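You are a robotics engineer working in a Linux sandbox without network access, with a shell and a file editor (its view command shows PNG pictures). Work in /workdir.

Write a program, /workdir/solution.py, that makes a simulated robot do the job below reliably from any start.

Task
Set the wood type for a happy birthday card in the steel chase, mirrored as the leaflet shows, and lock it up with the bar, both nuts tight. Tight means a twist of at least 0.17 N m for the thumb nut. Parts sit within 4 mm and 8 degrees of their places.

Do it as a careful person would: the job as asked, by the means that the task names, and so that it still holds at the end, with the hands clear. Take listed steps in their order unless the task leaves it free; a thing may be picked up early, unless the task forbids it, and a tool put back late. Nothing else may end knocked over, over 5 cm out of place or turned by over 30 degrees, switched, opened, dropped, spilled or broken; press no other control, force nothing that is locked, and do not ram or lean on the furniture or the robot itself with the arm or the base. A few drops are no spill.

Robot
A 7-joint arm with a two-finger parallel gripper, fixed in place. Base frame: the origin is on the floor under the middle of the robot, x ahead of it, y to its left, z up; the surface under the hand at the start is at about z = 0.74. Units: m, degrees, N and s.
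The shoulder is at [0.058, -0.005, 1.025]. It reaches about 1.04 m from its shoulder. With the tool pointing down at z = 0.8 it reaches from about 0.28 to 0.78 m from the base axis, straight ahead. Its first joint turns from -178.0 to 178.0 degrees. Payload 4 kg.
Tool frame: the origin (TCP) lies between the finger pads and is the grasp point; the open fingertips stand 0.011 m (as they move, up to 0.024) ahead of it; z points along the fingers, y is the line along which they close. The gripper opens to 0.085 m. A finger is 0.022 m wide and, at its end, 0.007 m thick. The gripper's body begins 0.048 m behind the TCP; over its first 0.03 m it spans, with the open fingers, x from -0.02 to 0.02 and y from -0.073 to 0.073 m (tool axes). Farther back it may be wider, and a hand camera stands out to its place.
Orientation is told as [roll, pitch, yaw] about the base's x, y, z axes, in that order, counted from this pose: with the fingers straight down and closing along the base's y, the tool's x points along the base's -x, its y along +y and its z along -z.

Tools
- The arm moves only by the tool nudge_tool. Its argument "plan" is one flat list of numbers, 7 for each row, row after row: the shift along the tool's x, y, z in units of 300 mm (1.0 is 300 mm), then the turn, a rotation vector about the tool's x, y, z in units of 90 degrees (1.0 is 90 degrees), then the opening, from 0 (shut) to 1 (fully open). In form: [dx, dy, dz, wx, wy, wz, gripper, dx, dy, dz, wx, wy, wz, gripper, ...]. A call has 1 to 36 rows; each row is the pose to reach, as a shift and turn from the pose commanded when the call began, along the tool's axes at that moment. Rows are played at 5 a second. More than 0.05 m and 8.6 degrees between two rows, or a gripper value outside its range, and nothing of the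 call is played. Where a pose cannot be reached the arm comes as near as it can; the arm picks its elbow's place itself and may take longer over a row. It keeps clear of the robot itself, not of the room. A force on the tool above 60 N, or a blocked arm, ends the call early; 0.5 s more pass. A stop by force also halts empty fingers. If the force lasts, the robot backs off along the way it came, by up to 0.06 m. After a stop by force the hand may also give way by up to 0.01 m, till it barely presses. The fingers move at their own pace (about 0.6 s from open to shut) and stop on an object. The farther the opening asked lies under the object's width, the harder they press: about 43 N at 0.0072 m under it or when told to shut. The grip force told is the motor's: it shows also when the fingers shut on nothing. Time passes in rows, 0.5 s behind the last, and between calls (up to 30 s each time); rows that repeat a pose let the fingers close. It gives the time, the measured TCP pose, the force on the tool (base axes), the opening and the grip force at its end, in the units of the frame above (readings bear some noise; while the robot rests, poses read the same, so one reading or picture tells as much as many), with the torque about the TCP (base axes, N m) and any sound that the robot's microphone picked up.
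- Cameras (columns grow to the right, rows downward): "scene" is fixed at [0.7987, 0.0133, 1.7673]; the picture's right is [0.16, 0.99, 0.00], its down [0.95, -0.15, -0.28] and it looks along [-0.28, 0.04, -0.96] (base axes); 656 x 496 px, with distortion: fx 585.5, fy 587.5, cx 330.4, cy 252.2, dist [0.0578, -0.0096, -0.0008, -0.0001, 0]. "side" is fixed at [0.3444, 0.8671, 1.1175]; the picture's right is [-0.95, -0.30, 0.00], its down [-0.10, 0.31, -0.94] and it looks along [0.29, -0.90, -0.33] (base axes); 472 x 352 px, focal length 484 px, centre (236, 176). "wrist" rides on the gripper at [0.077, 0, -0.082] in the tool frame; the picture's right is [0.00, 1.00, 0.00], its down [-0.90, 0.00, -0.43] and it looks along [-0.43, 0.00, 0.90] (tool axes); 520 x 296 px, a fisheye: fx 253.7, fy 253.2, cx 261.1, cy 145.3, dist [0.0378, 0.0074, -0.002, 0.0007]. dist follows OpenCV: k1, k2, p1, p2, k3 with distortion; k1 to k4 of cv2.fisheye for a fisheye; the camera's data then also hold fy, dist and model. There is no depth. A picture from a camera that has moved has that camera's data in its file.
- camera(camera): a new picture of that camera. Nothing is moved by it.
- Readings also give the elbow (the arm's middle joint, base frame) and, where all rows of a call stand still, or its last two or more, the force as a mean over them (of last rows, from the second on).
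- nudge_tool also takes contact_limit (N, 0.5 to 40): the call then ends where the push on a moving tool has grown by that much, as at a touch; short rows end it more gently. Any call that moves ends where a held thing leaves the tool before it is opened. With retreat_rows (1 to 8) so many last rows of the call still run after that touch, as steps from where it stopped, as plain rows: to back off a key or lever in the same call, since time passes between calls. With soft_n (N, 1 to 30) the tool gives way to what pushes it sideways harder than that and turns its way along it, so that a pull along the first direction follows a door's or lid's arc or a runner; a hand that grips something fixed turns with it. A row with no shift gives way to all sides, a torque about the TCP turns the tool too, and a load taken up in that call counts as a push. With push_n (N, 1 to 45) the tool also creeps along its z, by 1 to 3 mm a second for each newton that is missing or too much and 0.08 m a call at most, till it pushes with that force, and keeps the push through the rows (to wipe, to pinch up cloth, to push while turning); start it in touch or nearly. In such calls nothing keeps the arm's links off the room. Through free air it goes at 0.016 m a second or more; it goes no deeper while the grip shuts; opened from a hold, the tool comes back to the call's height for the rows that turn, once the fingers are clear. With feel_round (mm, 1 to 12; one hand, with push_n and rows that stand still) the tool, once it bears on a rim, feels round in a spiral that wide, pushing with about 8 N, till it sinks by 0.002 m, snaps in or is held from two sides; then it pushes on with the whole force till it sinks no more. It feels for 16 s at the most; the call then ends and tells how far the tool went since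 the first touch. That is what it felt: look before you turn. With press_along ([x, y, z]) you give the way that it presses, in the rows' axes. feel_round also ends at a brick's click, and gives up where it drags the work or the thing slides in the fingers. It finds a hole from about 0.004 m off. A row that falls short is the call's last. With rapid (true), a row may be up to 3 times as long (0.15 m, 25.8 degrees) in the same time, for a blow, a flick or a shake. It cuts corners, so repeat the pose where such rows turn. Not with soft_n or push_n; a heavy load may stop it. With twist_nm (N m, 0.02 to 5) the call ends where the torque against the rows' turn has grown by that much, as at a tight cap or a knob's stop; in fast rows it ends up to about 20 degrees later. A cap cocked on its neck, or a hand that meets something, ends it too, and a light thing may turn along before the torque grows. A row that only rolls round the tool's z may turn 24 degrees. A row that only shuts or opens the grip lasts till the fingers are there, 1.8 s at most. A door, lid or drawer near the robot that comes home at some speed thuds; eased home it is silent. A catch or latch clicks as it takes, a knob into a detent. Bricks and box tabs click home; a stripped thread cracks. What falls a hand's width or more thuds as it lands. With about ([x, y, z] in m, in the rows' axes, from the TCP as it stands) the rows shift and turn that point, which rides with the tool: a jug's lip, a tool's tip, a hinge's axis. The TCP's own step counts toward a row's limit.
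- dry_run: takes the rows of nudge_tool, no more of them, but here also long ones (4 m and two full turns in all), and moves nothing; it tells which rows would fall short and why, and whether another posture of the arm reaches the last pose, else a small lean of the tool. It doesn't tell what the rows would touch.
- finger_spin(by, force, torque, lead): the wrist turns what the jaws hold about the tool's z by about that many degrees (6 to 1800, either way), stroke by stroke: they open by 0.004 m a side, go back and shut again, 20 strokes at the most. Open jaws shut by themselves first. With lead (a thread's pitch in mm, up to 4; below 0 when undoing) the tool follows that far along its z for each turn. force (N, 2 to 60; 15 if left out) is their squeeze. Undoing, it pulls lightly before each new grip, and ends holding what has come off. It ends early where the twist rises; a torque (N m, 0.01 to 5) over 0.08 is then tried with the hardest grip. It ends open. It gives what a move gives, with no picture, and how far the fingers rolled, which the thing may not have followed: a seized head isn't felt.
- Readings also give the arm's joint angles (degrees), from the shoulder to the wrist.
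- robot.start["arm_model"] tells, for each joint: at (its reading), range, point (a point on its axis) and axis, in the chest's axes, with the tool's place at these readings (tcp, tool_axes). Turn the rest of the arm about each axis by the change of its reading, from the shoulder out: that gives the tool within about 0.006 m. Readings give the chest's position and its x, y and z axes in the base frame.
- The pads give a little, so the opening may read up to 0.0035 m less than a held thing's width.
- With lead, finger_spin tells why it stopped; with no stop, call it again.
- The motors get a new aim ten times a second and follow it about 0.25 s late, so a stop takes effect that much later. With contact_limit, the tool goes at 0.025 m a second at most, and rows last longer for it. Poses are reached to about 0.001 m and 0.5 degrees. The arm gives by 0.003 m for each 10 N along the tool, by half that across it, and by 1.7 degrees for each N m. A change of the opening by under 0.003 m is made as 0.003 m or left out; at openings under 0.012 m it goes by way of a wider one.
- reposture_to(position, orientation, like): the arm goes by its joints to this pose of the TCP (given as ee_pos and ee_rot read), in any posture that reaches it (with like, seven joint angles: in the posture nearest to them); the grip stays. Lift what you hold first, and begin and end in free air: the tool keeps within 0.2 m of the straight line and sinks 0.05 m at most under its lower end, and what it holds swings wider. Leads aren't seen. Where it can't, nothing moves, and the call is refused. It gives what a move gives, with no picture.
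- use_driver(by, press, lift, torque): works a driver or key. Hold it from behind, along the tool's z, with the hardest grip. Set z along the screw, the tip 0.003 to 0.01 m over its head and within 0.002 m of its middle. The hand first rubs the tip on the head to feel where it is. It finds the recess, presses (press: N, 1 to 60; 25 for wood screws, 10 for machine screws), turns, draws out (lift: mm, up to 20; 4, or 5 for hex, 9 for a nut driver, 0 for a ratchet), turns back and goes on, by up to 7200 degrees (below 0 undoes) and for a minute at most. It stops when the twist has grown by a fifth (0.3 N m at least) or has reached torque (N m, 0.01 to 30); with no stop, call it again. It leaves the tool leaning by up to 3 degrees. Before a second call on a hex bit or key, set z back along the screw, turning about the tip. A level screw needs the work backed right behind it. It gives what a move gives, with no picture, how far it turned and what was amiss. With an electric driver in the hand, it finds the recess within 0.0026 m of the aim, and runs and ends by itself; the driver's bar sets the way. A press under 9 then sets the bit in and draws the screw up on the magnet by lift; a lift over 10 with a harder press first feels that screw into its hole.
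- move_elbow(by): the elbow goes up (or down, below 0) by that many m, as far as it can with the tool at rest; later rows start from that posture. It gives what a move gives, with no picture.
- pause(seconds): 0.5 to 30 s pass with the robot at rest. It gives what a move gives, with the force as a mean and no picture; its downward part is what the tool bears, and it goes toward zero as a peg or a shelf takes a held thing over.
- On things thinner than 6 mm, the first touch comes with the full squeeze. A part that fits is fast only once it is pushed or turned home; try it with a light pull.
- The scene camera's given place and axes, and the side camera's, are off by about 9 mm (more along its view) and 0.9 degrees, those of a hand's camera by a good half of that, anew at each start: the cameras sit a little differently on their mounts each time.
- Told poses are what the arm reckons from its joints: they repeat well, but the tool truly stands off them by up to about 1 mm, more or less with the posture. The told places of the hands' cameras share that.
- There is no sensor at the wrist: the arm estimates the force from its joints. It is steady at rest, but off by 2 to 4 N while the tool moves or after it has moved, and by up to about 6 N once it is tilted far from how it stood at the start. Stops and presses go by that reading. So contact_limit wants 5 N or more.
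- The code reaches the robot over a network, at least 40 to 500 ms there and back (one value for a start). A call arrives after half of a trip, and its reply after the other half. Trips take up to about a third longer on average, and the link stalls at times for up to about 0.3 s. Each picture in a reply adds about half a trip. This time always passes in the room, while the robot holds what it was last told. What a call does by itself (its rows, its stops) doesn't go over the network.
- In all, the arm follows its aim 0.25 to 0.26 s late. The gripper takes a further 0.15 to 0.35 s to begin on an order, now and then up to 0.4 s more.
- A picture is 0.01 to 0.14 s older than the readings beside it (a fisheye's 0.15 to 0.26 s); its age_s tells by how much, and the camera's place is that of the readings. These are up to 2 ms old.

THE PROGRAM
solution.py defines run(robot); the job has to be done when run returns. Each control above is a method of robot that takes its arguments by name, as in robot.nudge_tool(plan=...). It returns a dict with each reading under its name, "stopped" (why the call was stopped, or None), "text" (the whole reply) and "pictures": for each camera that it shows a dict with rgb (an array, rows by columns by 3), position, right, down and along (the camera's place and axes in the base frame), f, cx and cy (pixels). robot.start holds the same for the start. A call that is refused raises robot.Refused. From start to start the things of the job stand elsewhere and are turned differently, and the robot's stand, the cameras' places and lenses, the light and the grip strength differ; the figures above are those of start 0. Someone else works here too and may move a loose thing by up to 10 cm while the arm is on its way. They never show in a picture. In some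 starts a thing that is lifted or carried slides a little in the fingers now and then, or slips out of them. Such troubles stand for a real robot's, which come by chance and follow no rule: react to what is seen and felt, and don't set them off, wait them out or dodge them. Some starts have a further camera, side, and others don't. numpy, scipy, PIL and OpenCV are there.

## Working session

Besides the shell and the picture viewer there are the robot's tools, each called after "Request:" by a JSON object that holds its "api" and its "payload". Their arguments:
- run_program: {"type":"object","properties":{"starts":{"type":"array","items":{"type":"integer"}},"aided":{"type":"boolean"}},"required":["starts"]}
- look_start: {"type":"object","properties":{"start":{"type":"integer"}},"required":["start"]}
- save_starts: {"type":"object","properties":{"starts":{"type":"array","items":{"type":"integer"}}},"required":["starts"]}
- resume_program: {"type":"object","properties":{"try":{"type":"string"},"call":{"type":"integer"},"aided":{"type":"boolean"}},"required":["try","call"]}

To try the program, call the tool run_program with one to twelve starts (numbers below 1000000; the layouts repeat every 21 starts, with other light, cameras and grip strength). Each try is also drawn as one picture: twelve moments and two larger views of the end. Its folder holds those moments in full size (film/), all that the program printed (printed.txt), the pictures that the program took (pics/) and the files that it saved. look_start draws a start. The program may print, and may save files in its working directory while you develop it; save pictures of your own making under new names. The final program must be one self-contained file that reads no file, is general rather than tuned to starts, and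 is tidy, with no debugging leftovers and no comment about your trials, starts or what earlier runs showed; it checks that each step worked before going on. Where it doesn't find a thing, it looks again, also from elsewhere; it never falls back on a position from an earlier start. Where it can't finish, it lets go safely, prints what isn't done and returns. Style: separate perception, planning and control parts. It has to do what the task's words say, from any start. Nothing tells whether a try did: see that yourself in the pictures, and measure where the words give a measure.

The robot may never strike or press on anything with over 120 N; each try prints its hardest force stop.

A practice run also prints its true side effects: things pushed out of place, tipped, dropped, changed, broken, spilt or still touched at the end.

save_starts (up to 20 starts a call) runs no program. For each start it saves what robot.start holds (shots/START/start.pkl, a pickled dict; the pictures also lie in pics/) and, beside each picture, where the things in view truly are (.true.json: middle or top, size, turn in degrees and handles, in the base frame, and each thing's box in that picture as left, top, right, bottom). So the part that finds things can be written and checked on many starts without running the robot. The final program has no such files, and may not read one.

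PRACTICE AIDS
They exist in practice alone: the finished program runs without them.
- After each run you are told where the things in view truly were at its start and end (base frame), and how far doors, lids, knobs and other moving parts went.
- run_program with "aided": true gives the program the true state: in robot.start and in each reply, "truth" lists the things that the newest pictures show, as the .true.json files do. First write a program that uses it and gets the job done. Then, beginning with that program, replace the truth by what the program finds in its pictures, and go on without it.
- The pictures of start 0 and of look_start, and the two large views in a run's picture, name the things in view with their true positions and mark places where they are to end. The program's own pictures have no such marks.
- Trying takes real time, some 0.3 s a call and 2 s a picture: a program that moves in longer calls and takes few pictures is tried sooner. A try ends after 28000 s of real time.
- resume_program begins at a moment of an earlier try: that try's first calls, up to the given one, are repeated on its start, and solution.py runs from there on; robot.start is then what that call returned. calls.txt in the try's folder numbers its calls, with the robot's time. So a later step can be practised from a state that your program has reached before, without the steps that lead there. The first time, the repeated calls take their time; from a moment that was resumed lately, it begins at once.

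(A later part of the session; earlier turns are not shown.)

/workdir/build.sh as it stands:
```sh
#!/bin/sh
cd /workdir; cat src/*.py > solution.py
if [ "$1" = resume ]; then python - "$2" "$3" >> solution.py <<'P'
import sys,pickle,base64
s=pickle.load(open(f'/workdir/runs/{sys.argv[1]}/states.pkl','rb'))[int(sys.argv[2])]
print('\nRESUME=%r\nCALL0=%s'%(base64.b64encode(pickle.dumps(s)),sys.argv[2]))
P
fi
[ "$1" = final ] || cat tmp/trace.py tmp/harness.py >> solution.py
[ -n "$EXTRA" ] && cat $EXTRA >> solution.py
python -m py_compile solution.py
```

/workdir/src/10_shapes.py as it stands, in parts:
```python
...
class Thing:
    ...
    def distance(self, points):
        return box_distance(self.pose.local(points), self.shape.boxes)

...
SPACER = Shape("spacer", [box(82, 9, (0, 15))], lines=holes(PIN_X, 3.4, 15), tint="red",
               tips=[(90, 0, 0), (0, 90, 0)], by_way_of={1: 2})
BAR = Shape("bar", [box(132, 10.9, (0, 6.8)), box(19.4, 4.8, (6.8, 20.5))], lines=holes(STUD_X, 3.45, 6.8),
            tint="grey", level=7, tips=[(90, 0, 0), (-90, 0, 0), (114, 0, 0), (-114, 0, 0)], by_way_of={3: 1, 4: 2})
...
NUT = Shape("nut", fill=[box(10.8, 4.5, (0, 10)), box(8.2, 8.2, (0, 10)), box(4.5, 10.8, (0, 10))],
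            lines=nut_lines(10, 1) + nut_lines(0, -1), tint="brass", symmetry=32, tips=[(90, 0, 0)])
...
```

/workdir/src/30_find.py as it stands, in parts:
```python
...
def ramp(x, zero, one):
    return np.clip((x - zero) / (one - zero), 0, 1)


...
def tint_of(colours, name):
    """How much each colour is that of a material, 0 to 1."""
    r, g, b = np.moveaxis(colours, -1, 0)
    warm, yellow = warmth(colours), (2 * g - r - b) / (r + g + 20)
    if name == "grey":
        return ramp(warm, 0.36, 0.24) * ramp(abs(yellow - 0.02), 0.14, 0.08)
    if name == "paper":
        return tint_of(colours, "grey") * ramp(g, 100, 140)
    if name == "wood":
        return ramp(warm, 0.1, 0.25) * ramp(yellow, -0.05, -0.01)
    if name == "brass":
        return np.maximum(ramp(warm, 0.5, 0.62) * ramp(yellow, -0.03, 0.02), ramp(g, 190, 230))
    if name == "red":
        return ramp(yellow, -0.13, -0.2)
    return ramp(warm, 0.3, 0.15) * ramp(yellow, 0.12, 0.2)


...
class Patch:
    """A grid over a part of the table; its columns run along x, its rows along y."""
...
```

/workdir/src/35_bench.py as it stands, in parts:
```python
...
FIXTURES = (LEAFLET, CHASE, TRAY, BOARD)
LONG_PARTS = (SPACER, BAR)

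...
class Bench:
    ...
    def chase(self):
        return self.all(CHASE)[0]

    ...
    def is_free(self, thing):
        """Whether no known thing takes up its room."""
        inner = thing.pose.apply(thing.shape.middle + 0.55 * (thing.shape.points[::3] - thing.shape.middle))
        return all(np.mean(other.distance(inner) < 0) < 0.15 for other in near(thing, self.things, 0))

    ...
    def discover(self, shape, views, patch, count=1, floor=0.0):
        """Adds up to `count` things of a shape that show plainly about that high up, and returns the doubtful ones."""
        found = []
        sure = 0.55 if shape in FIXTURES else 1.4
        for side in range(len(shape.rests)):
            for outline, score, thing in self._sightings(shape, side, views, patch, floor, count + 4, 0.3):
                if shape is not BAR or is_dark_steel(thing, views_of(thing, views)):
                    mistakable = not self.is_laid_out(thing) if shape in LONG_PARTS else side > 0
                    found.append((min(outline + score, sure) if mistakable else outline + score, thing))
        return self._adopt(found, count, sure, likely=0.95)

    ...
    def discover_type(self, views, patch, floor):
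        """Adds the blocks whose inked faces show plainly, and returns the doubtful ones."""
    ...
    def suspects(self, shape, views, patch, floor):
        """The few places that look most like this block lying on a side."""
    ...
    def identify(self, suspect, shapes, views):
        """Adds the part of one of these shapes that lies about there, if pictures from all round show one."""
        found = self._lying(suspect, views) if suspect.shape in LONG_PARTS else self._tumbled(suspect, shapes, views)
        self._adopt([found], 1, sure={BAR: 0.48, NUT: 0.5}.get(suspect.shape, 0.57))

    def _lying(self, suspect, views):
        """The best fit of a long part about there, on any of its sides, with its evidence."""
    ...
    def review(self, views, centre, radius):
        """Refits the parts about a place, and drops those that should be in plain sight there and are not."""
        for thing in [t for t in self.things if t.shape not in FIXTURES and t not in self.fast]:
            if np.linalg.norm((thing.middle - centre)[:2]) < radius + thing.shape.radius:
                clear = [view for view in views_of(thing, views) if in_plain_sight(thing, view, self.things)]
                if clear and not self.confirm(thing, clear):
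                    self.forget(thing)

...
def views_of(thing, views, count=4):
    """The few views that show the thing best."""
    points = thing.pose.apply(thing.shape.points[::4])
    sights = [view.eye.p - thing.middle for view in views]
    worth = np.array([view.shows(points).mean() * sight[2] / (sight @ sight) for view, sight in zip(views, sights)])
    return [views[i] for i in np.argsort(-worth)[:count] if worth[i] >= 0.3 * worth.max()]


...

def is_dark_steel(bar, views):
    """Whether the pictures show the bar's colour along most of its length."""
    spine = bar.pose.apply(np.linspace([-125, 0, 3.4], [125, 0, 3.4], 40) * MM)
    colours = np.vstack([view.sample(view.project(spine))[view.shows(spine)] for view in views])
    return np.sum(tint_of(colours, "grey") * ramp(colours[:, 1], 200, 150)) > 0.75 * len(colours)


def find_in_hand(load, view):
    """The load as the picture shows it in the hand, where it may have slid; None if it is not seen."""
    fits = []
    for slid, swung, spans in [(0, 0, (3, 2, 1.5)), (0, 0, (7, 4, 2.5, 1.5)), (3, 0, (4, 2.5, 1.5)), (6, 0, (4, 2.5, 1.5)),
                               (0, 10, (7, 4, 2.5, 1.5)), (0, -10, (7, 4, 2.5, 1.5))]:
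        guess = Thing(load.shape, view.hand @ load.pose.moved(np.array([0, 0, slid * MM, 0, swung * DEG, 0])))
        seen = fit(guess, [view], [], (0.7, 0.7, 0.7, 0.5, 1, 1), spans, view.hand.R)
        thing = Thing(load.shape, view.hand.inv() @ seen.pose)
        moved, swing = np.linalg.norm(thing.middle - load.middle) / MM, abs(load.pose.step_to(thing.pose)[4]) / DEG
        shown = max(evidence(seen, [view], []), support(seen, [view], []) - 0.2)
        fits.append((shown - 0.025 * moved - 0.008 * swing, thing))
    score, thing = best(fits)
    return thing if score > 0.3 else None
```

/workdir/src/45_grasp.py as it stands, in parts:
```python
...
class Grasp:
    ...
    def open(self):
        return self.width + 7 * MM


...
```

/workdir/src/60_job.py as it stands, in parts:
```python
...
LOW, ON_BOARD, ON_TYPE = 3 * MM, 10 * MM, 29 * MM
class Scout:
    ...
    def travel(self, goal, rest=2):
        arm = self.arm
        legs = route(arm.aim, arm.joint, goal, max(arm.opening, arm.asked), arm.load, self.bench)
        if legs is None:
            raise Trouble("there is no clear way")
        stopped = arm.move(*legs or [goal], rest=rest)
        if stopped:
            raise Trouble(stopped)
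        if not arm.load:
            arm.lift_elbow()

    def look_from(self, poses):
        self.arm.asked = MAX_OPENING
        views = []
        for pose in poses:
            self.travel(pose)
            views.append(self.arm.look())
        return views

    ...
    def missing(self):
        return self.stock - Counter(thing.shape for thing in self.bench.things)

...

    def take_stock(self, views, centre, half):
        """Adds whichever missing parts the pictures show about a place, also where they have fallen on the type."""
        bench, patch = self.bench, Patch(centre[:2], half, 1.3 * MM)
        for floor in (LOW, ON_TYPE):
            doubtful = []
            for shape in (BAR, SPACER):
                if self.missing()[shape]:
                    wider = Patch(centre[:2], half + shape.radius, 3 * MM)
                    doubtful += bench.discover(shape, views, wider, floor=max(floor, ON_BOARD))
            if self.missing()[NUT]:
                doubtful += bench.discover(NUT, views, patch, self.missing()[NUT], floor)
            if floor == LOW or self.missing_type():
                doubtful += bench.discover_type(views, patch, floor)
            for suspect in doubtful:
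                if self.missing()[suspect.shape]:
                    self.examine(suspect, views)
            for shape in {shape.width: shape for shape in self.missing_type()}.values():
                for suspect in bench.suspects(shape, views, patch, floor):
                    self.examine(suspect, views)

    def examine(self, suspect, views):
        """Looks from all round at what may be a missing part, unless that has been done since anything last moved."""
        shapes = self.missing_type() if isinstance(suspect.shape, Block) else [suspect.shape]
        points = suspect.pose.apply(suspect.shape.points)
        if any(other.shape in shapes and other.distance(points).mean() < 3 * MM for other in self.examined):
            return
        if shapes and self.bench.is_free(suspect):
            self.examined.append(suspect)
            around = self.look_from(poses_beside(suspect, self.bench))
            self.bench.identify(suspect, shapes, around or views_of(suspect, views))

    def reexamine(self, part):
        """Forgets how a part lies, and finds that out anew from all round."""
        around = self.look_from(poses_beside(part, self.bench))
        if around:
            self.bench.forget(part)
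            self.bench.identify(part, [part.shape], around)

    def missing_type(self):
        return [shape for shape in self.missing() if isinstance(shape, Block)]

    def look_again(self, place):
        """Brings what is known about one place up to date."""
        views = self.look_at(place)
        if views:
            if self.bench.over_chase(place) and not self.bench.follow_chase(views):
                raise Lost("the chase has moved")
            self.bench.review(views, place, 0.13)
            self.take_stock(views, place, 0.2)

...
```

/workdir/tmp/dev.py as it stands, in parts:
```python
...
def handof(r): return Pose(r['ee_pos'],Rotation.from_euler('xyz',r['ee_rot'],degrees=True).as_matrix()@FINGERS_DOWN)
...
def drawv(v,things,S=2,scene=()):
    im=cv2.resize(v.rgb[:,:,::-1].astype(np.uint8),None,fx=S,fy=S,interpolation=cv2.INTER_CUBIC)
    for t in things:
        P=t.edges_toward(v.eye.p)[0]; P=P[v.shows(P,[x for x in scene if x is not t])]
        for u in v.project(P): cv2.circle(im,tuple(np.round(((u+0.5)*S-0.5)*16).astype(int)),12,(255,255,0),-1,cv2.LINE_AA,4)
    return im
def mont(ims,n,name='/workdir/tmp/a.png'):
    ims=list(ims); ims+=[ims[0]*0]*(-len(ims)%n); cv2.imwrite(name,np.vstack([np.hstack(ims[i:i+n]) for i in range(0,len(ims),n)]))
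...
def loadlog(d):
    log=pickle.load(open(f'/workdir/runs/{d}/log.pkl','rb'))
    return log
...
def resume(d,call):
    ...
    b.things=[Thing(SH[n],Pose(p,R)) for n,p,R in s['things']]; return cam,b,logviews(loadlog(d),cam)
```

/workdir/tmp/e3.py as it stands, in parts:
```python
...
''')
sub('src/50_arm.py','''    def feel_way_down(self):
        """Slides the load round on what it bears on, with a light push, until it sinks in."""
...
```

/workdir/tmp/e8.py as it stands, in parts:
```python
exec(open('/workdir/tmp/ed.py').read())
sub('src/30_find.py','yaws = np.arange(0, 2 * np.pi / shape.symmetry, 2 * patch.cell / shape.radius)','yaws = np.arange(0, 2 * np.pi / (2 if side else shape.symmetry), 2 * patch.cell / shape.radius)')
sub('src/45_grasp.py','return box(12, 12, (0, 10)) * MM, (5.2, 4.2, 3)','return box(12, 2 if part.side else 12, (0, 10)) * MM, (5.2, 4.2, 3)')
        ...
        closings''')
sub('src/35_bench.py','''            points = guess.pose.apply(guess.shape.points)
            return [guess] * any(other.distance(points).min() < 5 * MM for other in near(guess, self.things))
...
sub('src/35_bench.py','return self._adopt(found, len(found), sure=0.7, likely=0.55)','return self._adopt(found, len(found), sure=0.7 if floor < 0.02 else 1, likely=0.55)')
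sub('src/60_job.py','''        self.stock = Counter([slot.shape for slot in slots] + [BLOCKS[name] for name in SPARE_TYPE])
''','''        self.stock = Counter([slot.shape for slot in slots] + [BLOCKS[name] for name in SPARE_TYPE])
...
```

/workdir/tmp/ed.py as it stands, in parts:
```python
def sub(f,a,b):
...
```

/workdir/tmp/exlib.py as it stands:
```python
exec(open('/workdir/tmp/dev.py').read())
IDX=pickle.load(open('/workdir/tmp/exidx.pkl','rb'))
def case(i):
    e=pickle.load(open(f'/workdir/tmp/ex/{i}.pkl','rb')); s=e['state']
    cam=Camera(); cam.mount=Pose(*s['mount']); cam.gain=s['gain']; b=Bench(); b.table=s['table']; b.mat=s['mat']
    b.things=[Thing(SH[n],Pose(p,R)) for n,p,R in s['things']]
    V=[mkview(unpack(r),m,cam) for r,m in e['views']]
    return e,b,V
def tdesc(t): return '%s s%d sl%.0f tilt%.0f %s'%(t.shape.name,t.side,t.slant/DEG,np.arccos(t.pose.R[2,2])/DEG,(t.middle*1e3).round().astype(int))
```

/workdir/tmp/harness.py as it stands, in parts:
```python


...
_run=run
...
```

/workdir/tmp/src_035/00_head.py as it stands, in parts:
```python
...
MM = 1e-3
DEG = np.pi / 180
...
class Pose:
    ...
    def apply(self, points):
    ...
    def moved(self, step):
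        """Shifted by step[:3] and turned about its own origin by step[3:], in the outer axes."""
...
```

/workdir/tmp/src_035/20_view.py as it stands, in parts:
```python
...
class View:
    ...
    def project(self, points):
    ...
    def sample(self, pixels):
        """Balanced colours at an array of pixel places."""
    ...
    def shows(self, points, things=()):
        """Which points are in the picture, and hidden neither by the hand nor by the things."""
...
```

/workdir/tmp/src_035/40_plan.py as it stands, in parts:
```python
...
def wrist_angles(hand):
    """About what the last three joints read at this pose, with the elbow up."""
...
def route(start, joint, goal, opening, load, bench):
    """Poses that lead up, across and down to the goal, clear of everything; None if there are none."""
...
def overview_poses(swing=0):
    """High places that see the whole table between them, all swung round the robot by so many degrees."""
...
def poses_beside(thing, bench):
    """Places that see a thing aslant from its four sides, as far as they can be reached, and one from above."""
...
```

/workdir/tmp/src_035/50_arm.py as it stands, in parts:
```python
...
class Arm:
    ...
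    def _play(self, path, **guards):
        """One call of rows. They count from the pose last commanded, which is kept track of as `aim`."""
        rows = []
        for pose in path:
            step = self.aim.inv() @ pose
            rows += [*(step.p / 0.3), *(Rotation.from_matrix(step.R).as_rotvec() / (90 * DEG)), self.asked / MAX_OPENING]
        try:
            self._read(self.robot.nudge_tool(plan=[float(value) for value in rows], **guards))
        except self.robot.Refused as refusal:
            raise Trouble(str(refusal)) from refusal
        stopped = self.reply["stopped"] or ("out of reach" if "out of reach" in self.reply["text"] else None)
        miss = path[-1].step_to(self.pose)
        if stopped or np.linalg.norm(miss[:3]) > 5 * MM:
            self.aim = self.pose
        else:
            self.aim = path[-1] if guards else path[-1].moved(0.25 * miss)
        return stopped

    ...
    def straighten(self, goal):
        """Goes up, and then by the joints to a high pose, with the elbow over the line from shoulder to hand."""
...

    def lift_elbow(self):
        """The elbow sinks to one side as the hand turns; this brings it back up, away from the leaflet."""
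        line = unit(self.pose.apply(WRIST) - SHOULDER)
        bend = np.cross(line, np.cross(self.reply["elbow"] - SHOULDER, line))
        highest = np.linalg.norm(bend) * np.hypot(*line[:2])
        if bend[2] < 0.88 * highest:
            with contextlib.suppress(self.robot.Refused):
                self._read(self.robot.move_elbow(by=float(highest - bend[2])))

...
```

```bash
cd /workdir; cat > tmp/e9.py <<'EOF'
exec(open('/workdir/tmp/ed.py').read())
sub('src/30_find.py','''    if name == "brass":
        return np.maximum(ramp(warm, 0.5, 0.62) * ramp(yellow, -0.03, 0.02), ramp(g, 190, 230))
''','''    if name == "golden":
        return ramp(warm, 0.5, 0.62) * ramp(yellow, -0.03, 0.02)
    if name == "brass":
        return np.maximum(tint_of(colours, "golden"), ramp(g, 190, 230))
''')
sub('src/35_bench.py','if shape is not BAR or is_dark_steel(thing, views_of(thing, views)):','if has_its_colour(thing, views_of(thing, views)):')
s=open('src/35_bench.py').read()
a=s.index('def is_dark_steel('); b=s.index('def find_in_hand(')
s=s[:a]+'''def has_its_colour(thing, views):
    """Whether a bar, or a nut on its rim, looks like its metal. The trays have outlines much like theirs."""
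    def colours_at(points):
        points = thing.pose.apply(points)
        return np.vstack([view.sample(view.project(points))[view.shows(points)] for view in views])

    if thing.shape is BAR:
        colours = colours_at(np.linspace([-125, 0, 3.4], [125, 0, 3.4], 40) * MM)
        return np.sum(tint_of(colours, "grey") * ramp(colours[:, 1], 200, 150)) > 0.75 * len(colours)
    if thing.shape is NUT and thing.side:
        colours = colours_at(0.7 * NUT.points + 0.3 * NUT.middle)
        return np.sum(tint_of(colours, "golden")) > 0.3 * len(colours)
    return True


'''+s[b:]
open('src/35_bench.py','w').write(s)
EOF
python tmp/e9.py; grep -n "the bar\|trouble\|examined bar\|'bar'" runs/035_start44/trace.txt | cut -c1-190 | head -40
```

```text
285:== #552 t972 the bar
300:   adopt [] ['1.18', '1.01', '0.93', '0.85'] doubt ['bar', 'bar']
301:   examined bar 549.3 -8.9 779.6 5 -> []
302:   examined bar 593.8 -16.0 764.7 5 -> []
310:   missing ['*', 'Y', 'P', 'A', 'H', 'bar', 'nut']
324:   adopt [] ['0.97', '0.96'] doubt ['bar']
325:   examined bar 593.4 -28.7 766.2 5 -> []
341:   adopt [] ['1.19', '0.87', '0.70', '0.64'] doubt ['bar']
342:   examined bar 487.7 -18.8 763.5 5 -> []
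372:   adopt [] ['0.97', '0.87', '0.82'] doubt ['bar']
374:   examined bar 592.4 -30.9 761.1 5 -> []
393:   adopt [] ['1.00'] doubt ['bar']
395:   examined bar 533.3 8.1 778.4 5 -> []
405:   adopt [] ['1.31', '0.88'] doubt ['bar']
407:   examined bar 550.2 -8.8 778.4 5 -> []
459:   adopt [] ['0.96', '0.70', '0.68'] doubt ['bar']
462:   examined bar 549.3 -4.8 777.3 5 -> []
470:   adopt [] ['1.19', '0.82', '0.79'] doubt ['bar']
471:   examined bar 549.2 -12.2 779.2 5 -> []
480:   adopt [] ['1.18', '0.80', '0.79'] doubt ['bar']
482:   examined bar 549.3 -14.9 780.0 5 -> []
492:   adopt [] ['1.12', '0.83', '0.82', '0.81'] doubt ['bar']
494:   examined bar 549.1 -11.3 780.7 5 -> []
501:known chase leaflet spacer Y A D H T R I B tray tray board nut nut E L | missing ['*', 'Y', 'P', 'A', 'H', 'bar'] table 740.8
502:   missing ['*', 'Y', 'P', 'A', 'H', 'bar']
504:   adopt [] ['1.05', '0.89', '0.83', '0.77'] doubt ['bar']
505:   examined bar 587.3 -21.0 766.4 5 -> []
524:   adopt [] ['1.40', '0.93', '0.85', '0.81', '0.74'] doubt ['bar']
525:   examined bar 482.1 -16.6 754.8 5 -> []
534:   adopt [] ['1.24', '0.88', '0.82', '0.69'] doubt ['bar']
535:   examined bar 486.7 -18.1 762.1 5 -> []
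```

```bash
cd /workdir; cat > tmp/t14.py <<'EOF'
exec(open('/workdir/tmp/exlib.py').read())
ims=[]
for i in map(int,sys.argv[1:]):
    e,b,V=case(i)
    print(i,e['d'],e['call'],e['name'],(e['X']*1e3).round(),e['res'])
    ims+=[drawv(v,[],1) for v in (V+V)[:3]]
mont(ims,3)
EOF
python tmp/t14.py 245 246 289 316; python - <<'EOF'
exec(open('/workdir/tmp/exlib.py').read())
print([(i,r[:3]+r[9:],c,res) for i,r,c,n,X,res,new in IDX if n=='bar'])
print([(i,r[:3]+r[9:],c,res) for i,r,c,n,X,res,new in IDX if n=='spacer'])
EOF
```

```text
245 035_start44 570 bar [549.  -9. 780.] []
246 035_start44 580 bar [594. -16. 765.] []
289 035_start44 1122 bar [533.   8. 778.] []
316 035_start44 1537 bar [549.  -5. 777.] []
[(22, '02944', 100, "[('bar', 0)]"), (73, '03043', 634, '[]'), (74, '03043', 666, '[]'), (75, '03043', 672, '[]'), (76, '03043', 688, '[]'), (77, '03043', 720, '[]'), (78, '03043', 776, '[]'), (79, '03043', 797, '[]'), (80, '03043', 807, '[]'), (81, '03043', 821, '[]'), (82, '03043', 835, '[]'), (83, '03043', 848, '[]'), (84, '03043', 1030, '[]'), (85, '03043', 1051, '[]'), (86, '03043', 1061, '[]'), (87, '03043', 1083, '[]'), (88, '03043', 1099, '[]'), (89, '03043', 1107, '[]'), (90, '03043', 1127, '[]'), (91, '03043', 1238, '[]'), (92, '03043', 1264, '[]'), (93, '03043', 1291, '[]'), (94, '03043', 1358, '[]'), (95, '03043', 1384, '[]'), (96, '03043', 1414, '[]'), (136, '03446', 712, "[('bar', 0)]"), (137, '03446', 744, '[]'), (138, '03446', 774, '[]'), (139, '03446', 838, '[]'), (140, '03446', 848, '[]'), (141, '03446', 868, '[]'), (142, '03446', 884, '[]'), (143, '03446', 1044, "[('bar', 0)]"), (149, '03449', 612, "[('bar', 0)]"), (150, '03449', 644, '[]'), (238, '03455', 1314, "[('bar', 0)]"), (245, '03544', 570, '[]'), (246, '03544', 580, '[]'), (258, '03544', 708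, '[]'), (267, '03544', 815, '[]'), (280, '03544', 1005, '[]'), (289, '03544', 1122, '[]'), (316, '03544', 1537, '[]'), (322, '03544', 1772, '[]'), (328, '03544', 1898, '[]'), (332, '03544', 1968, '[]'), (351, '03545', 461, '[]'), (352, '03545', 471, "[('bar', 0)]"), (353, '03545', 515, "[('bar', 0)]")]
[(151, '03452', 115, "[('spacer', 0)]"), (152, '03452', 305, '[]'), (153, '03452', 316, '[]'), (154, '03452', 326, '[]'), (155, '03452', 337, '[]'), (156, '03452', 345, '[]'), (157, '03452', 355, '[]'), (158, '03452', 371, '[]'), (159, '03452', 381, '[]'), (160, '03452', 396, '[]'), (161, '03452', 428, '[]'), (162, '03452', 436, '[]'), (163, '03452', 458, '[]'), (164, '03452', 468, '[]'), (165, '03452', 476, '[]'), (166, '03452', 484, '[]'), (167, '03452', 492, '[]'), (168, '03452', 500, '[]'), (239, '03544', 89, "[('spacer', 0)]"), (346, '03545', 73, "[('spacer', 0)]"), (357, '03552', 73, "[('spacer', 1)]"), (358, '03552', 123, "[('spacer', 1)]")]
```

View /workdir/tmp/a.png

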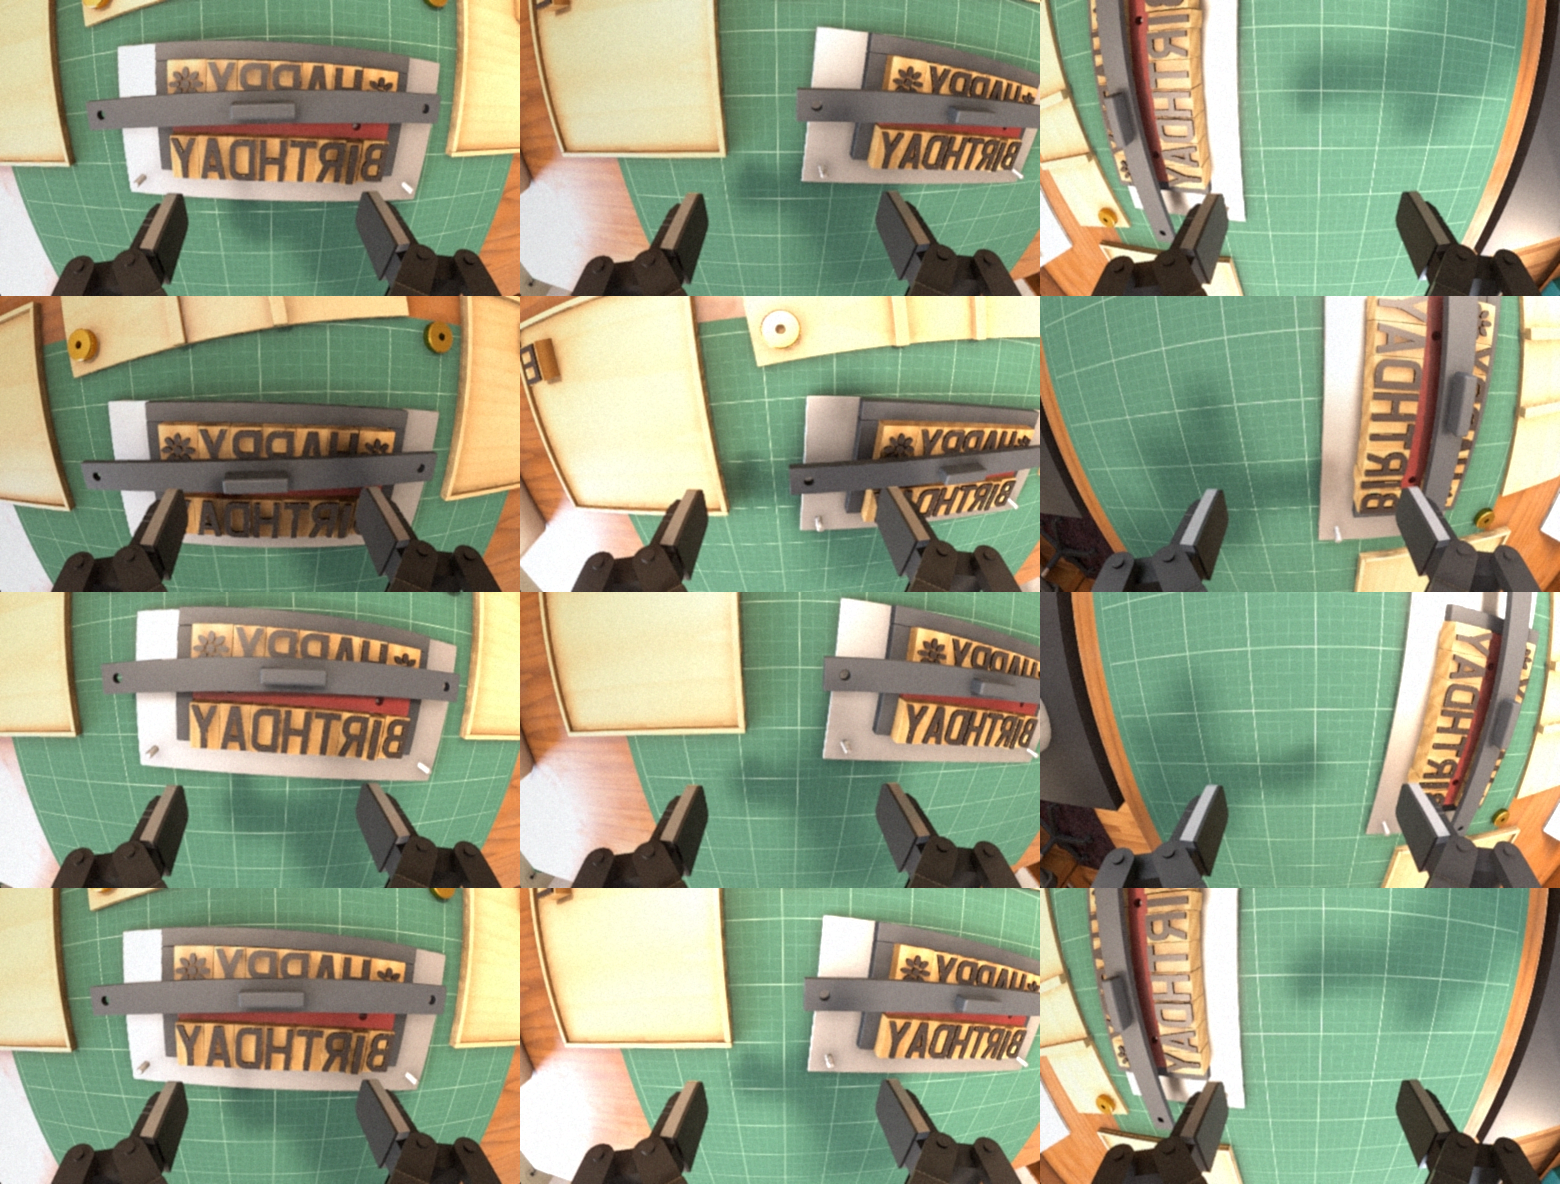

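```bash
cd /workdir; cat > tmp/t15.py <<'EOF'
exec(open('/workdir/tmp/dev.py').read())
d,call=sys.argv[1],int(sys.argv[2]); lo,hi=map(int,sys.argv[3:5])
cam,b,V=resume(d,call)
V=[v for v in V if lo<v.call<hi]; print([v.call for v in V])
G,A=V[:3],V[3:8]
b.things=[t for t in b.things if t.shape is not BAR]
for drop in (0,1):
    if drop: n=len(b.things); b.review(G,b.chase.pose.p,0.13); print('dropped',n-len(b.things))
    for floor in (10*MM,29*MM):
        t0=time.time(); D=b.discover(BAR,G,Patch(b.chase.pose.p[:2],0.33,3*MM),floor=floor)
        for s in D:
            sc,t=b._lying(s,A); print(drop,floor,tdesc(s),'->','%.2f'%sc,t and tdesc(t),t and b.is_free(t),'%.1fs'%(time.time()-t0))
            if sc>0.48: keep=t
mont([drawv(v,[keep],1) for v in A+G[:1]],3)
EOF
timeout 500 python -u tmp/t15.py 035_start44 552 556 572
```

```text
[564, 566, 568, 570]Traceback (most recent call last):
  File "/workdir/tmp/t15.py", line 12, in <module>
    sc,t=b._lying(s,A); print(drop,floor,tdesc(s),'->','%.2f'%sc,t and tdesc(t),t and b.is_free(t),'%.1fs'%(time.time()-t0))
                                         ^^^^^
NameError: name 'tdesc' is not defined
```

```bash
cd /workdir; sed -i '1s/dev.py/exlib.py/' tmp/t15.py; timeout 500 python -u tmp/t15.py 035_start44 552 556 580
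```

```text
[564, 566, 568, 570, 572, 574, 576, 578]
0 0.029 bar s0 sl0 tilt0 [549  -5 780] -> 0.64 bar s0 sl0 tilt0 [549  -5 780] True 8.7s
dropped 8
1 0.01 bar s3 sl0 tilt114 [594  -7 765] -> 0.32 bar s0 sl0 tilt0 [592   2 766] True 16.4s
1 0.029 bar s0 sl0 tilt0 [549  -5 780] -> 0.61 bar s0 sl0 tilt0 [550  -5 780] True 7.7s
```

```bash
cd /workdir; cat > tmp/e10.py <<'EOF'
exec(open('/workdir/tmp/ed.py').read())
s=open('src/60_job.py').read()
a=s.index('    def take_stock('); b=s.index('    def reexamine(')
s=s[:a]+'''    def take_stock(self, views, centre, half):
        """Adds whichever missing parts the pictures show about a place, also where they have fallen on the type."""
        bench, patch = self.bench, Patch(centre[:2], half, 1.3 * MM)
        self.seek_long_parts(views, centre, half)
        for floor in (LOW, ON_TYPE):
            doubtful = []
            if self.missing()[NUT]:
                doubtful += bench.discover(NUT, views, patch, self.missing()[NUT], floor)
            if floor == LOW or self.missing_type():
                doubtful += bench.discover_type(views, patch, floor)
            self.examine((suspect for suspect in doubtful if self.missing()[suspect.shape]), views)
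            for shape in {shape.width: shape for shape in self.missing_type()}.values():
                self.examine(bench.suspects(shape, views, patch, floor), views)

    def seek_long_parts(self, views, centre, half):
        for shape, floor in itertools.product(LONG_PARTS, (ON_BOARD, ON_TYPE)):
            if self.missing()[shape]:
                patch = Patch(centre[:2], half + shape.radius, 3 * MM)
                self.examine(self.bench.discover(shape, views, patch, floor=floor), views)

    def examine(self, suspects, views):
        """Looks from all round at what may be missing parts, unless that has been done since anything last moved."""
        for suspect in suspects:
            shapes = self.missing_type() if isinstance(suspect.shape, Block) else {suspect.shape} & set(self.missing())
            points = suspect.pose.apply(suspect.shape.points)
            known = any(other.shape in shapes and other.distance(points).mean() < 3 * MM for other in self.examined)
            if shapes and not known and self.bench.is_free(suspect):
                self.examined.append(suspect)
                around = self.look_from(poses_beside(suspect, self.bench))
                self.bench.identify(suspect, shapes, around or views_of(suspect, views))

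'''+s[b:]
open('src/60_job.py','w').write(s)
sub('src/60_job.py','''            self.bench.review(views, place, 0.13)
''','''            self.seek_long_parts(views, place, 0.2)  # they may hide others
            self.bench.review(views, place, 0.13)
''')
sub('src/35_bench.py','LONG_PARTS = (SPACER, BAR)','LONG_PARTS = (BAR, SPACER)')
EOF
python tmp/e10.py; . tmp/show.sh; show 035_start52 285 303 200 | tail -20; cat tmp/t1.py; cat tmp/trace.py
```

```text
--- 035_start52
exec(open('/workdir/tmp/dev.py').read())
d,a,b=sys.argv[1],int(sys.argv[2]),int(sys.argv[3])
log=loadlog(d)
for i in range(a,b):
    n,k,r=log[i]
    if 'ee_pos' in r: print(i,n,len(k.get('plan',[]))//7,{x:y for x,y in k.items() if x!='plan'},np.round(np.array(r['ee_pos'])*1e3,1),r['ee_rot'],'op',r['opening'],'F',r['wrist_force'],r['gripper_force'],r['stopped'],[l for l in r['text'].split('\n') if 'sound' in l or 'heard' in l])
    else: print(i,n)


TRACE=open('trace.txt','w')
def say(*a): print(*a,file=TRACE,flush=True)
def r1(v): return ' '.join('%.1f'%x for x in np.ravel(v))
def stp(a,b): return r1(a.step_to(b)/np.repeat([MM,DEG],3))
def wrapm(cls,name,after):
    f=getattr(cls,name)
    def g(self,*a,**k):
        r=f(self,*a,**k); after(self,r,*a,**k); return r
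    setattr(cls,name,g)
CUR={}
def ncall(arm): return arm.robot.__dict__.get('i',len(arm.robot.log)-1)+globals().get('CALL0',0)
_fill=Job.fill
def fill(self,slot,*a,**k):
    CUR['job']=self; CUR['slot']=slot; say('== #%d t%.0f'%(ncall(self.arm),self.arm.reply['time_s']),slot.name)
    save_state(self)
    try: return _fill(self,slot,*a,**k)
    except Trouble as e: say('  !! TROUBLE #%d'%ncall(self.arm),e); print('#%d'%ncall(self.arm),slot.name,'trouble:',str(e)[:60]); raise
Job.fill=fill
def inslot(pose):
    j=CUR['job']; s=CUR['slot'].pose.inv()@j.bench.chase.pose.inv()@pose
    if abs(s.yaw)>np.pi/2: s=s@Pose.flat((0,0,0),np.pi)
    return stp(Pose(),s)
def _mv(self,r,*g,**k):
    if r or ('contact_limit' in k and self.load and 'job' in CUR and CUR['job'].bench.in_chase(Thing(self.load.shape,self.pose@self.load.pose)) and self.pose.p[2]<0.80): say('   #%d'%ncall(self),'move',('STOP '+r[:45]) if r else '', 'at',inslot(self.pose@self.load.pose) if self.load and 'job' in CUR else r1(self.pose.p*1e3),'F',r1(np.array(self.reply['wrist_force'])@CUR['job'].bench.chase.pose.R) if 'job' in CUR else '')
wrapm(Arm,'move',_mv)
def _pk(self,r,part,grasp):
    say('   #%d'%ncall(self.arm),'picked at',r1(part.middle*1e3),'side',part.side,'slant %.0f'%(part.slant/DEG),'w %.1f open %.1f'%(grasp.width*1e3,self.arm.opening*1e3),'grasp',r1(grasp.hand.p*1e3),'tilt %.0f'%(grasp.hand.tilt/DEG),'j',r1(self.arm.reply['joint angles']))
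wrapm(Setter,'pick',_pk)
_fih=find_in_hand
def find_in_hand(load,view):
    t=_fih(load,view); say('   in hand:',(stp(load.pose,t.pose),'%.2f'%support(Thing(t.shape,view.hand@t.pose),[view],[])) if t else None); return t
_conf=Bench.confirm
def confirm(self,t,views):
    p=t.pose; r=_conf(self,t,views)
    if 'job' in CUR and (not r or not CUR.get('review')): say('   confirm',t.shape.name,r,'%.2f'%evidence(t,views_of(t,views),self.things),'moved',stp(p,t.pose),('slot '+inslot(t.pose)) if self.in_chase(t) else '')
    return r
Bench.confirm=confirm
_fc=Bench.follow_chase
def follow_chase(self,views):
    p=self.chase.pose; r=_fc(self,views); say('   chase',r,'%.2f'%support(self.chase,views,self.things),stp(p,self.chase.pose)); return r
Bench.follow_chase=follow_chase
wrapm(Scout,'get_bearings',lambda s,r:say('known',' '.join(t.shape.name for t in s.bench.things),'| missing',[k.name for k in s.missing()],'table %.1f'%(s.bench.table*1e3)))

STATES={}
def save_state(j):
    b,a=j.bench,j.arm
    STATES[ncall(a)]=dict(things=[(t.shape.name,t.pose.p,t.pose.R) for t in b.things],table=b.table,mat=b.mat,mount=(a.camera.mount.p,a.camera.mount.R),gain=a.camera.gain,aim=(a.aim.p,a.aim.R),asked=a.asked)
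def load_state(self):
    import base64
    s=pickle.loads(base64.b64decode(RESUME)); b,a=self.bench,self.arm
    SH={x.name:x for x in [*BLOCKS.values(),CHASE,TRAY,BOARD,BAR,SPACER,NUT,LEAFLET]}
    b.things=[Thing(SH[n],Pose(p,R)) for n,p,R in s['things']]; b.table=s['table']; b.mat=s['mat']; a.camera.mount=Pose(*s['mount']); a.camera.gain=s['gain']; a.aim=Pose(*s['aim']); a.asked=s['asked']
    Scout.get_bearings=_gb
_gb=Scout.get_bearings
if 'RESUME' in globals(): Scout.get_bearings=load_state

_rv=Bench.review
def review(self,*a):
    CUR['review']=1; before=list(self.things); _rv(self,*a); CUR['review']=0
    if len(before)>len(self.things): say('   review dropped',[t.shape.name for t in before if t not in self.things])
Bench.review=review
_ad=Bench._adopt
def adopt(b,found,*a,**k):
    n=len(b.things); d=_ad(b,found,*a,**k); r=b.things[n:]
    if r and 'job' in CUR or any(t.side for t in r) or any(b.is_free(t) for t in d): say('   adopt',[(t.shape.name,t.side,'%.0f'%(t.slant/DEG),r1(t.middle*1e3)) for t in r][:3],['%.2f'%e for e,_ in ranked(found)][:6],'doubt',[t.shape.name for t in d if b.is_free(t)])
    return d
Bench._adopt=adopt
wrapm(Bench,'suspects',lambda b,r,sh,*a:r and say('   suspects',sh.name,[(t.side,r1(t.middle*1e3)) for t in r]))
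wrapm(Bench,'reread',lambda b,r,t,v:r or say('   reread ->',t.shape.name))
wrapm(Bench,'gauge',lambda b,r,nut,seat,v:say('   #%d gauge'%ncall(CUR['job'].arm),r,r1(seat.local(nut.pose.p)/MM),'%.2f'%support(nut,[v],[])))
_ft=Setter.feel_for_twist
def feel(self,*a):
    n=len(self.arm.robot.log); r=_ft(self,*a); L=self.arm.robot.log[n:]
    say('   twist felt',r[0],'turned %.0f'%(r[1]/DEG),'drops',' '.join('%.2f'%(p[2]['moment'][2]-x[2]['moment'][2]) for p,x in zip(L,L[1:]) if x[1]['plan'][-1]>0),'grip',L[0][2]['gripper_force']); return r
Setter.feel_for_twist=feel
_rec=Job.recover
def recover(self,afresh):
    say('  recover #%d'%ncall(self.arm),'afresh' if afresh else '')
    try: _rec(self,afresh)
    except Trouble as e: say('  !! TROUBLE in recovery #%d'%ncall(self.arm),e); print('#%d recovery trouble:'%ncall(self.arm),str(e)[:60]); raise
    say('   missing',[k.name for k in self.scout.missing()])
Job.recover=recover
wrapm(Setter,'shift',lambda s,r,part,g,goal:print('#%d staged'%ncall(s.arm),part.shape.name))

#wrapm(Arm,'feel_way_down',lambda a,r:say('   #%d felt way down'%ncall(a),inslot(a.pose@a.load.pose),a.reply['text'][-200:].replace('\n',' | ')))
_pr=Bench.identify
def identify(self,sus,shapes,views):
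    n=len(self.things); _pr(self,sus,shapes,views); r=self.things[n:]; say('   examined',sus.shape.name,r1(sus.middle*1e3),len(views),'->',[(t.shape.name,t.side) for t in r]); return r
Bench.identify=identify

_le=Arm.lift_elbow
def le(self):
    r,p=self.reply,self.pose; _le(self)
    if r is not self.reply: say('   elbow',r1(np.array(r['elbow'])*1e3),'->',r1(np.array(self.reply['elbow'])*1e3),stp(p,self.pose),self.reply['text'].split('\n')[-1][:90])
Arm.lift_elbow=le

def tb(cls,name):
    f=getattr(cls,name)
    def g(*a,**k):
        try: return f(*a,**k)
        except Trouble: raise
        except Exception:
            import traceback; say(traceback.format_exc()); print('BUG',traceback.format_exc()[-300:]); raise
    setattr(cls,name,g)
tb(Job,'fill'); tb(Job,'recover'); tb(Scout,'inspect')
```

```bash
cd /workdir; grep -n -B12 -A3 "out of reach" runs/035_start52/trace.txt | head -50 | cut -c1-200; timeout 200 python - <<'EOF'
exec(open('/workdir/tmp/dev.py').read())
log=loadlog('035_start52')
for i in range(290,304):
    n,k,r=log[i]
    if 'ee_pos' in r: print(i,n,len(k.get('plan',[]))//7,np.round(np.array(r['ee_pos'])*1e3),r['ee_rot'],r['joint angles'],(wrist_angles(handof(r))/DEG).round(),r['text'][r['text'].find('out of reach')-80:][:260].replace('\n',' | ') if 'out of reach' in r['text'] else '')
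EOF
```

```text
116-   confirm P True 0.77 moved 0.6 -1.3 -0.0 0.0 0.0 -1.1 slot 1.4 -0.1 -0.0 -0.0 0.0 -1.1
117-== #276 t619 P in the top row
118-   confirm P True 0.75 moved -0.4 -0.2 -0.0 -0.0 -0.0 -0.5 
119-   #282 picked at 625.6 -206.0 762.3 side 4 slant 0 w 21.5 open 21.8 grasp 0.0 -31.7 29.9 tilt 60 j -30.4 42.3 2.5 101.5 -59.6 26.7 -81.7
120-   DROP -25.1 -44.9 57.3 -51.0 25.5 39.7
121-  !! TROUBLE #287 test drop
122-  recover #287 
123-   elbow 343.1 -302.1 1102.0 -> 276.0 -259.0 1276.1 0.4 0.3 -0.4 0.1 -0.1 -0.1 chest axes: [[1.0, 0.0, 0.0], [0.0, 1.0, 0.0], [0.0, 0.0, 1.0]]
124-   elbow 327.1 -195.9 1285.0 -> 300.0 -151.0 1335.9 0.0 0.6 -0.3 -0.0 0.0 0.1 chest axes: [[1.0, 0.0, 0.0], [0.0, 1.0, 0.0], [0.0, 0.0, 1.0]]
125-   elbow 251.0 -178.0 1355.1 -> 222.0 -120.0 1394.9 0.2 0.1 0.0 -0.0 0.0 0.1 chest axes: [[1.0, 0.0, 0.0], [0.0, 1.0, 0.0], [0.0, 0.0, 1.0]]
126-   chase True 0.88 0.4 1.2 -0.1 0.0 0.0 -0.1
127-   suspects P [(1, '433.9 93.0 757.2'), (1, '522.8 174.7 757.2'), (1, '558.9 -151.6 750.0')]
128:   #299 move STOP out of reach at 428.2 60.3 842.9 F -1.0 1.2 -1.6
129:  !! TROUBLE in recovery #299 out of reach
130-  recover #299 
131:   #301 move STOP out of reach at 427.4 62.0 843.4 F -0.6 2.6 -1.5
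132:  !! TROUBLE in recovery #301 out of reach
133-  recover #301 afresh
134:   #303 move STOP out of reach at 425.7 63.4 928.0 F -1.5 -0.8 -2.0
135-   adopt [('chase', 0, '0', '518.3 50.2 751.5')] ['1.65', '0.89', '0.76', '0.68', '0.60'] doubt []
136-   elbow 244.0 250.0 1309.0 -> 277.9 178.9 1338.1 0.0 0.0 -0.3 0.1 0.0 0.0 chest axes: [[1.0, 0.0, 0.0], [0.0, 1.0, 0.0], [0.0, 0.0, 1.0]]
137-   adopt [('tray', 0, '0', '649.1 -224.9 745.9'), ('tray', 0, '0', '649.1 324.3 745.9')] ['1.97', '1.89', '0.88', '0.79', '0.79', '0.74'] doubt []
--
346-   suspects T [(1, '840.5 -135.1 780.2')]
347-   examined T 840.5 -135.1 780.2 4 -> []
348-   adopt [] ['0.60', '0.56', '0.51', '0.50', '0.50', '0.50'] doubt ['I', 'L']
349-   suspects T [(1, '569.1 -156.3 756.1'), (1, '555.8 -185.2 762.1'), (1, '560.2 -296.9 762.1')]
350-   examined T 569.1 -156.3 756.1 5 -> []
351-   examined T 555.8 -185.2 762.1 5 -> []
352-   examined T 560.2 -296.9 762.1 5 -> []
353-   adopt [] ['0.58', '0.46', '0.45', '0.00', '0.00', '0.00'] doubt ['I']
354-   suspects T [(1, '563.1 -172.9 780.2')]
355-   examined T 563.1 -172.9 780.2 5 -> []
356-  !! TROUBLE #1156 it is not to be found
357-  recover #1156 afresh
358:   #1158 move STOP out of reach at 703.0 -141.5 1042.8 F 1.5 1.0 -2.0
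359-   adopt [('chase', 0, '0', '518.5 50.3 751.5')] ['1.54', '0.86', '0.75', '0.70', '0.70'] doubt []
360-   elbow 243.0 250.9 1309.2 -> 277.1 178.3 1338.1 0.1 -0.9 -0.2 0.0 0.0 0.0 chest axes: [[1.0, 0.0, 0.0], [0.0, 1.0, 0.0], [0.0, 0.0, 1.0]]
361-   adopt [('tray', 0, '0', '648.9 -224.9 745.9'), ('tray', 0, '0', '649.3 324.3 745.8')] ['1.94', '1.88', '0.87', '0.78', '0.78'] doubt []
290 nudge_tool 8 [513. -23. 882.] [5.4, 6.0, -132.7] [-44.9, 80.2, -108.8, 106.3, -98.0, -100.7, 163.6] [-2. 39. 52.] 
291 move_elbow 0 [514. -23. 882.] [5.4, 6.1, -132.8] [-48.3, 54.2, -80.2, 106.2, -117.1, -67.0, 175.3] [-2. 39. 52.] -48.3, 54.2, -80.2, 106.2, -117.1, -67.0, 175.3] | elbow: [0.276, -0.259, 1.2761] | out of reach, approached as far as the arm can: row 1 | chest position: [-0.0, 0.0003, 1.0247] | chest axes: [[1.0, 0.0, 0.0], [0.0, 1.0, 0.0], [0.0, 0.0, 1.0]]
293 nudge_tool 5 [518.  69. 882.] [5.4, 6.1, -132.8] [-34.5, 52.7, -77.3, 104.7, -117.7, -66.6, 164.5] [ 1. 39. 38.] 
294 move_elbow 0 [518.  69. 882.] [5.4, 6.1, -132.7] [-30.3, 43.0, -63.2, 104.8, -128.9, -55.5, 173.1] [ 1. 39. 38.]  [-30.3, 43.0, -63.2, 104.8, -128.9, -55.5, 173.1] | elbow: [0.3, -0.151, 1.3359] | out of reach, approached as far as the arm can: row 1 | chest position: [-0.0, 0.0003, 1.0247] | chest axes: [[1.0, 0.0, 0.0], [0.0, 1.0, 0.0], [0.0, 0.0, 1.0]]
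296 nudge_tool 5 [426.  59. 882.] [5.4, 6.1, -132.8] [-40.7, 39.2, -74.8, 121.2, -125.1, -52.6, 162.3] [ 1. 32. 36.] 
297 move_elbow 0 [426.  59. 882.] [5.4, 6.1, -132.7] [-34.1, 29.3, -59.4, 121.3, -137.8, -42.4, 175.2] [ 1. 32. 37.] [-34.1, 29.3, -59.4, 121.3, -137.8, -42.4, 175.2] | elbow: [0.222, -0.12, 1.3949] | out of reach, approached as far as the arm can: row 1 | chest position: [-0.0, 0.0003, 1.0247] | chest axes: [[1.0, 0.0, 0.0], [0.0, 1.0, 0.0], [0.0, 0.0, 1.0]]
299 nudge_tool 10 [428.  60. 843.] [7.6, 1.7, -92.1] [-29.3, 94.8, -121.1, 123.5, -95.3, -117.6, 175.5] [-0. 25. 79.] .3, 94.8, -121.1, 123.5, -95.3, -117.6, 175.5] | elbow: [0.4191, -0.2191, 0.9949] | out of reach, approached as far as the arm can: row 7 (row 7: joint 6, 7 at its end (1 is at the shoulder); short by 0.009 m and 9.0 degrees) | joints allow a turn about the tool's z
300 nudge_tool 3 [428.  60. 843.] [7.6, 1.6, -92.1] [-29.3, 94.8, -121.0, 123.5, -95.3, -117.5, 175.5] [-0. 25. 79.] 
301 nudge_tool 10 [427.  62. 843.] [8.1, 1.5, -91.6] [-29.1, 94.6, -120.9, 124.0, -95.1, -117.4, 175.3] [ 0. 24. 78.] .1, 94.6, -120.9, 124.0, -95.1, -117.4, 175.3] | elbow: [0.4202, -0.2171, 0.9962] | out of reach, approached as far as the arm can: row 1 (row 1: joint 6, 7 at its end (1 is at the shoulder); short by 0.009 m and 7.0 degrees) | joints allow a turn about the tool's z
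302 nudge_tool 3 [427.  62. 843.] [8.1, 1.5, -91.6] [-29.1, 94.6, -120.9, 124.0, -95.1, -117.4, 175.4] [ 0. 24. 78.] 
303 nudge_tool 7 [426.  63. 928.] [8.4, 1.5, -92.1] [-29.3, 82.6, -126.2, 117.4, -106.0, -116.9, 175.3] [ 0. 41. 77.] .3, 82.6, -126.2, 117.4, -106.0, -116.9, 175.3] | elbow: [0.4161, -0.217, 1.0841] | out of reach, approached as far as the arm can: row 3 (row 3: joint 6, 7 at its end (1 is at the shoulder); short by 0.029 m and 0.0 degrees) | joints allow a turn about the tool's z
```

```bash
cd /workdir; cat > tmp/e11.py <<'EOF'
exec(open('/workdir/tmp/ed.py').read())
sub('src/50_arm.py','''    def lift_elbow(self):''','''    def wrist_has_flipped(self):
        """Whether the wrist bends the other way than planned, as it may after the hand was laid far over."""
        return self.reply["joint angles"][5] < 0 and wrist_angles(self.pose)[1] > 15 * DEG

    def lift_elbow(self):''')
sub('src/60_job.py','''        arm = self.arm
        legs = route(''','''        arm = self.arm
        if arm.wrist_has_flipped():
            arm.straighten(overview_poses()[0])
        legs = route(''')
EOF
python tmp/e11.py; for d in runs/027_* runs/034_* runs/035_*; do echo $d $(stat -c %y $d | cut -c12-19) $(wc -l < $d/calls.txt); done; cat tmp/x_d3.py
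```

```text
runs/027_start24 09:09:03 782
runs/027_start25 09:08:08 824
runs/027_start27 09:07:38 772
runs/027_start28 09:07:49 667
runs/027_start31 09:12:49 814
runs/027_start34 09:06:51 603
runs/027_start35 09:07:49 685
runs/027_start36 09:08:29 820
runs/034_start43 15:15:45 1145
runs/034_start44 15:01:17 350
runs/034_start46 15:27:50 1454
runs/034_start49 15:16:03 1144
runs/034_start52 15:30:34 1700
runs/034_start55 15:29:43 1700
runs/035_start44 17:14:26 2200
runs/035_start45 16:33:45 2172
runs/035_start52 16:43:15 2200
runs/035_start55 16:44:36 2200

_travel=Scout.travel
DROPPED=Counter()
def travel(self,goal,rest=2):
    arm=self.arm
    if arm.load and arm.opening>0.006:
        global RNG
        if 'RNG' not in globals(): RNG=np.random.default_rng(int(abs(arm.robot.start['ee_pos'][1]*1e4+arm.robot.start['pictures']['wrist']['f']*100)))
        slot=CUR['slot']
        if DROPPED[slot]<(1 if slot.row else 2) and RNG.random()<(0.25 if slot.row else 0.6):
            legs=route(arm.aim,arm.joint,goal,max(arm.opening,arm.asked),arm.load,self.bench)
            path=interpolate(arm.aim,arm.joint,legs or [goal],0.04)
            if len(path)>3:
                DROPPED[slot]+=1
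                k=int(RNG.uniform(0,len(path)-2)); path=path[:k+4]
                if len(path)>20: arm.move(*path[:-15]); k-=len(path)-15; path=path[-15:]
                rows=[]
                for i,pose in enumerate(path):
                    st=arm.aim.inv()@pose
                    rows+=[*(st.p/0.3),*(Rotation.from_matrix(st.R).as_rotvec()/(90*DEG)),0 if i<k else (arm.opening+0.01)/MAX_OPENING]
                arm._read(arm.robot.nudge_tool(plan=[float(x) for x in rows])); arm.aim=arm.pose
                arm.grip(arm.opening+0.012); arm.grip(0)
                say('   DROP',inslot(arm.pose@arm.load.pose))
                raise Trouble('test drop')
    return _travel(self,goal,rest)
Scout.travel=travel
MAXCALLS=2200
```

```bash
cd /workdir; cat tmp/x_cap.py; echo "MAXCALLS=1400" > tmp/x_cap.py; EXTRA=tmp/x_cap.py ./build.sh; python -c "
import importlib.util,sys
exec(open('solution.py').read()); print('ok')"; rm -f trace.txt
```

```text
MAXCALLS=330
ok
```

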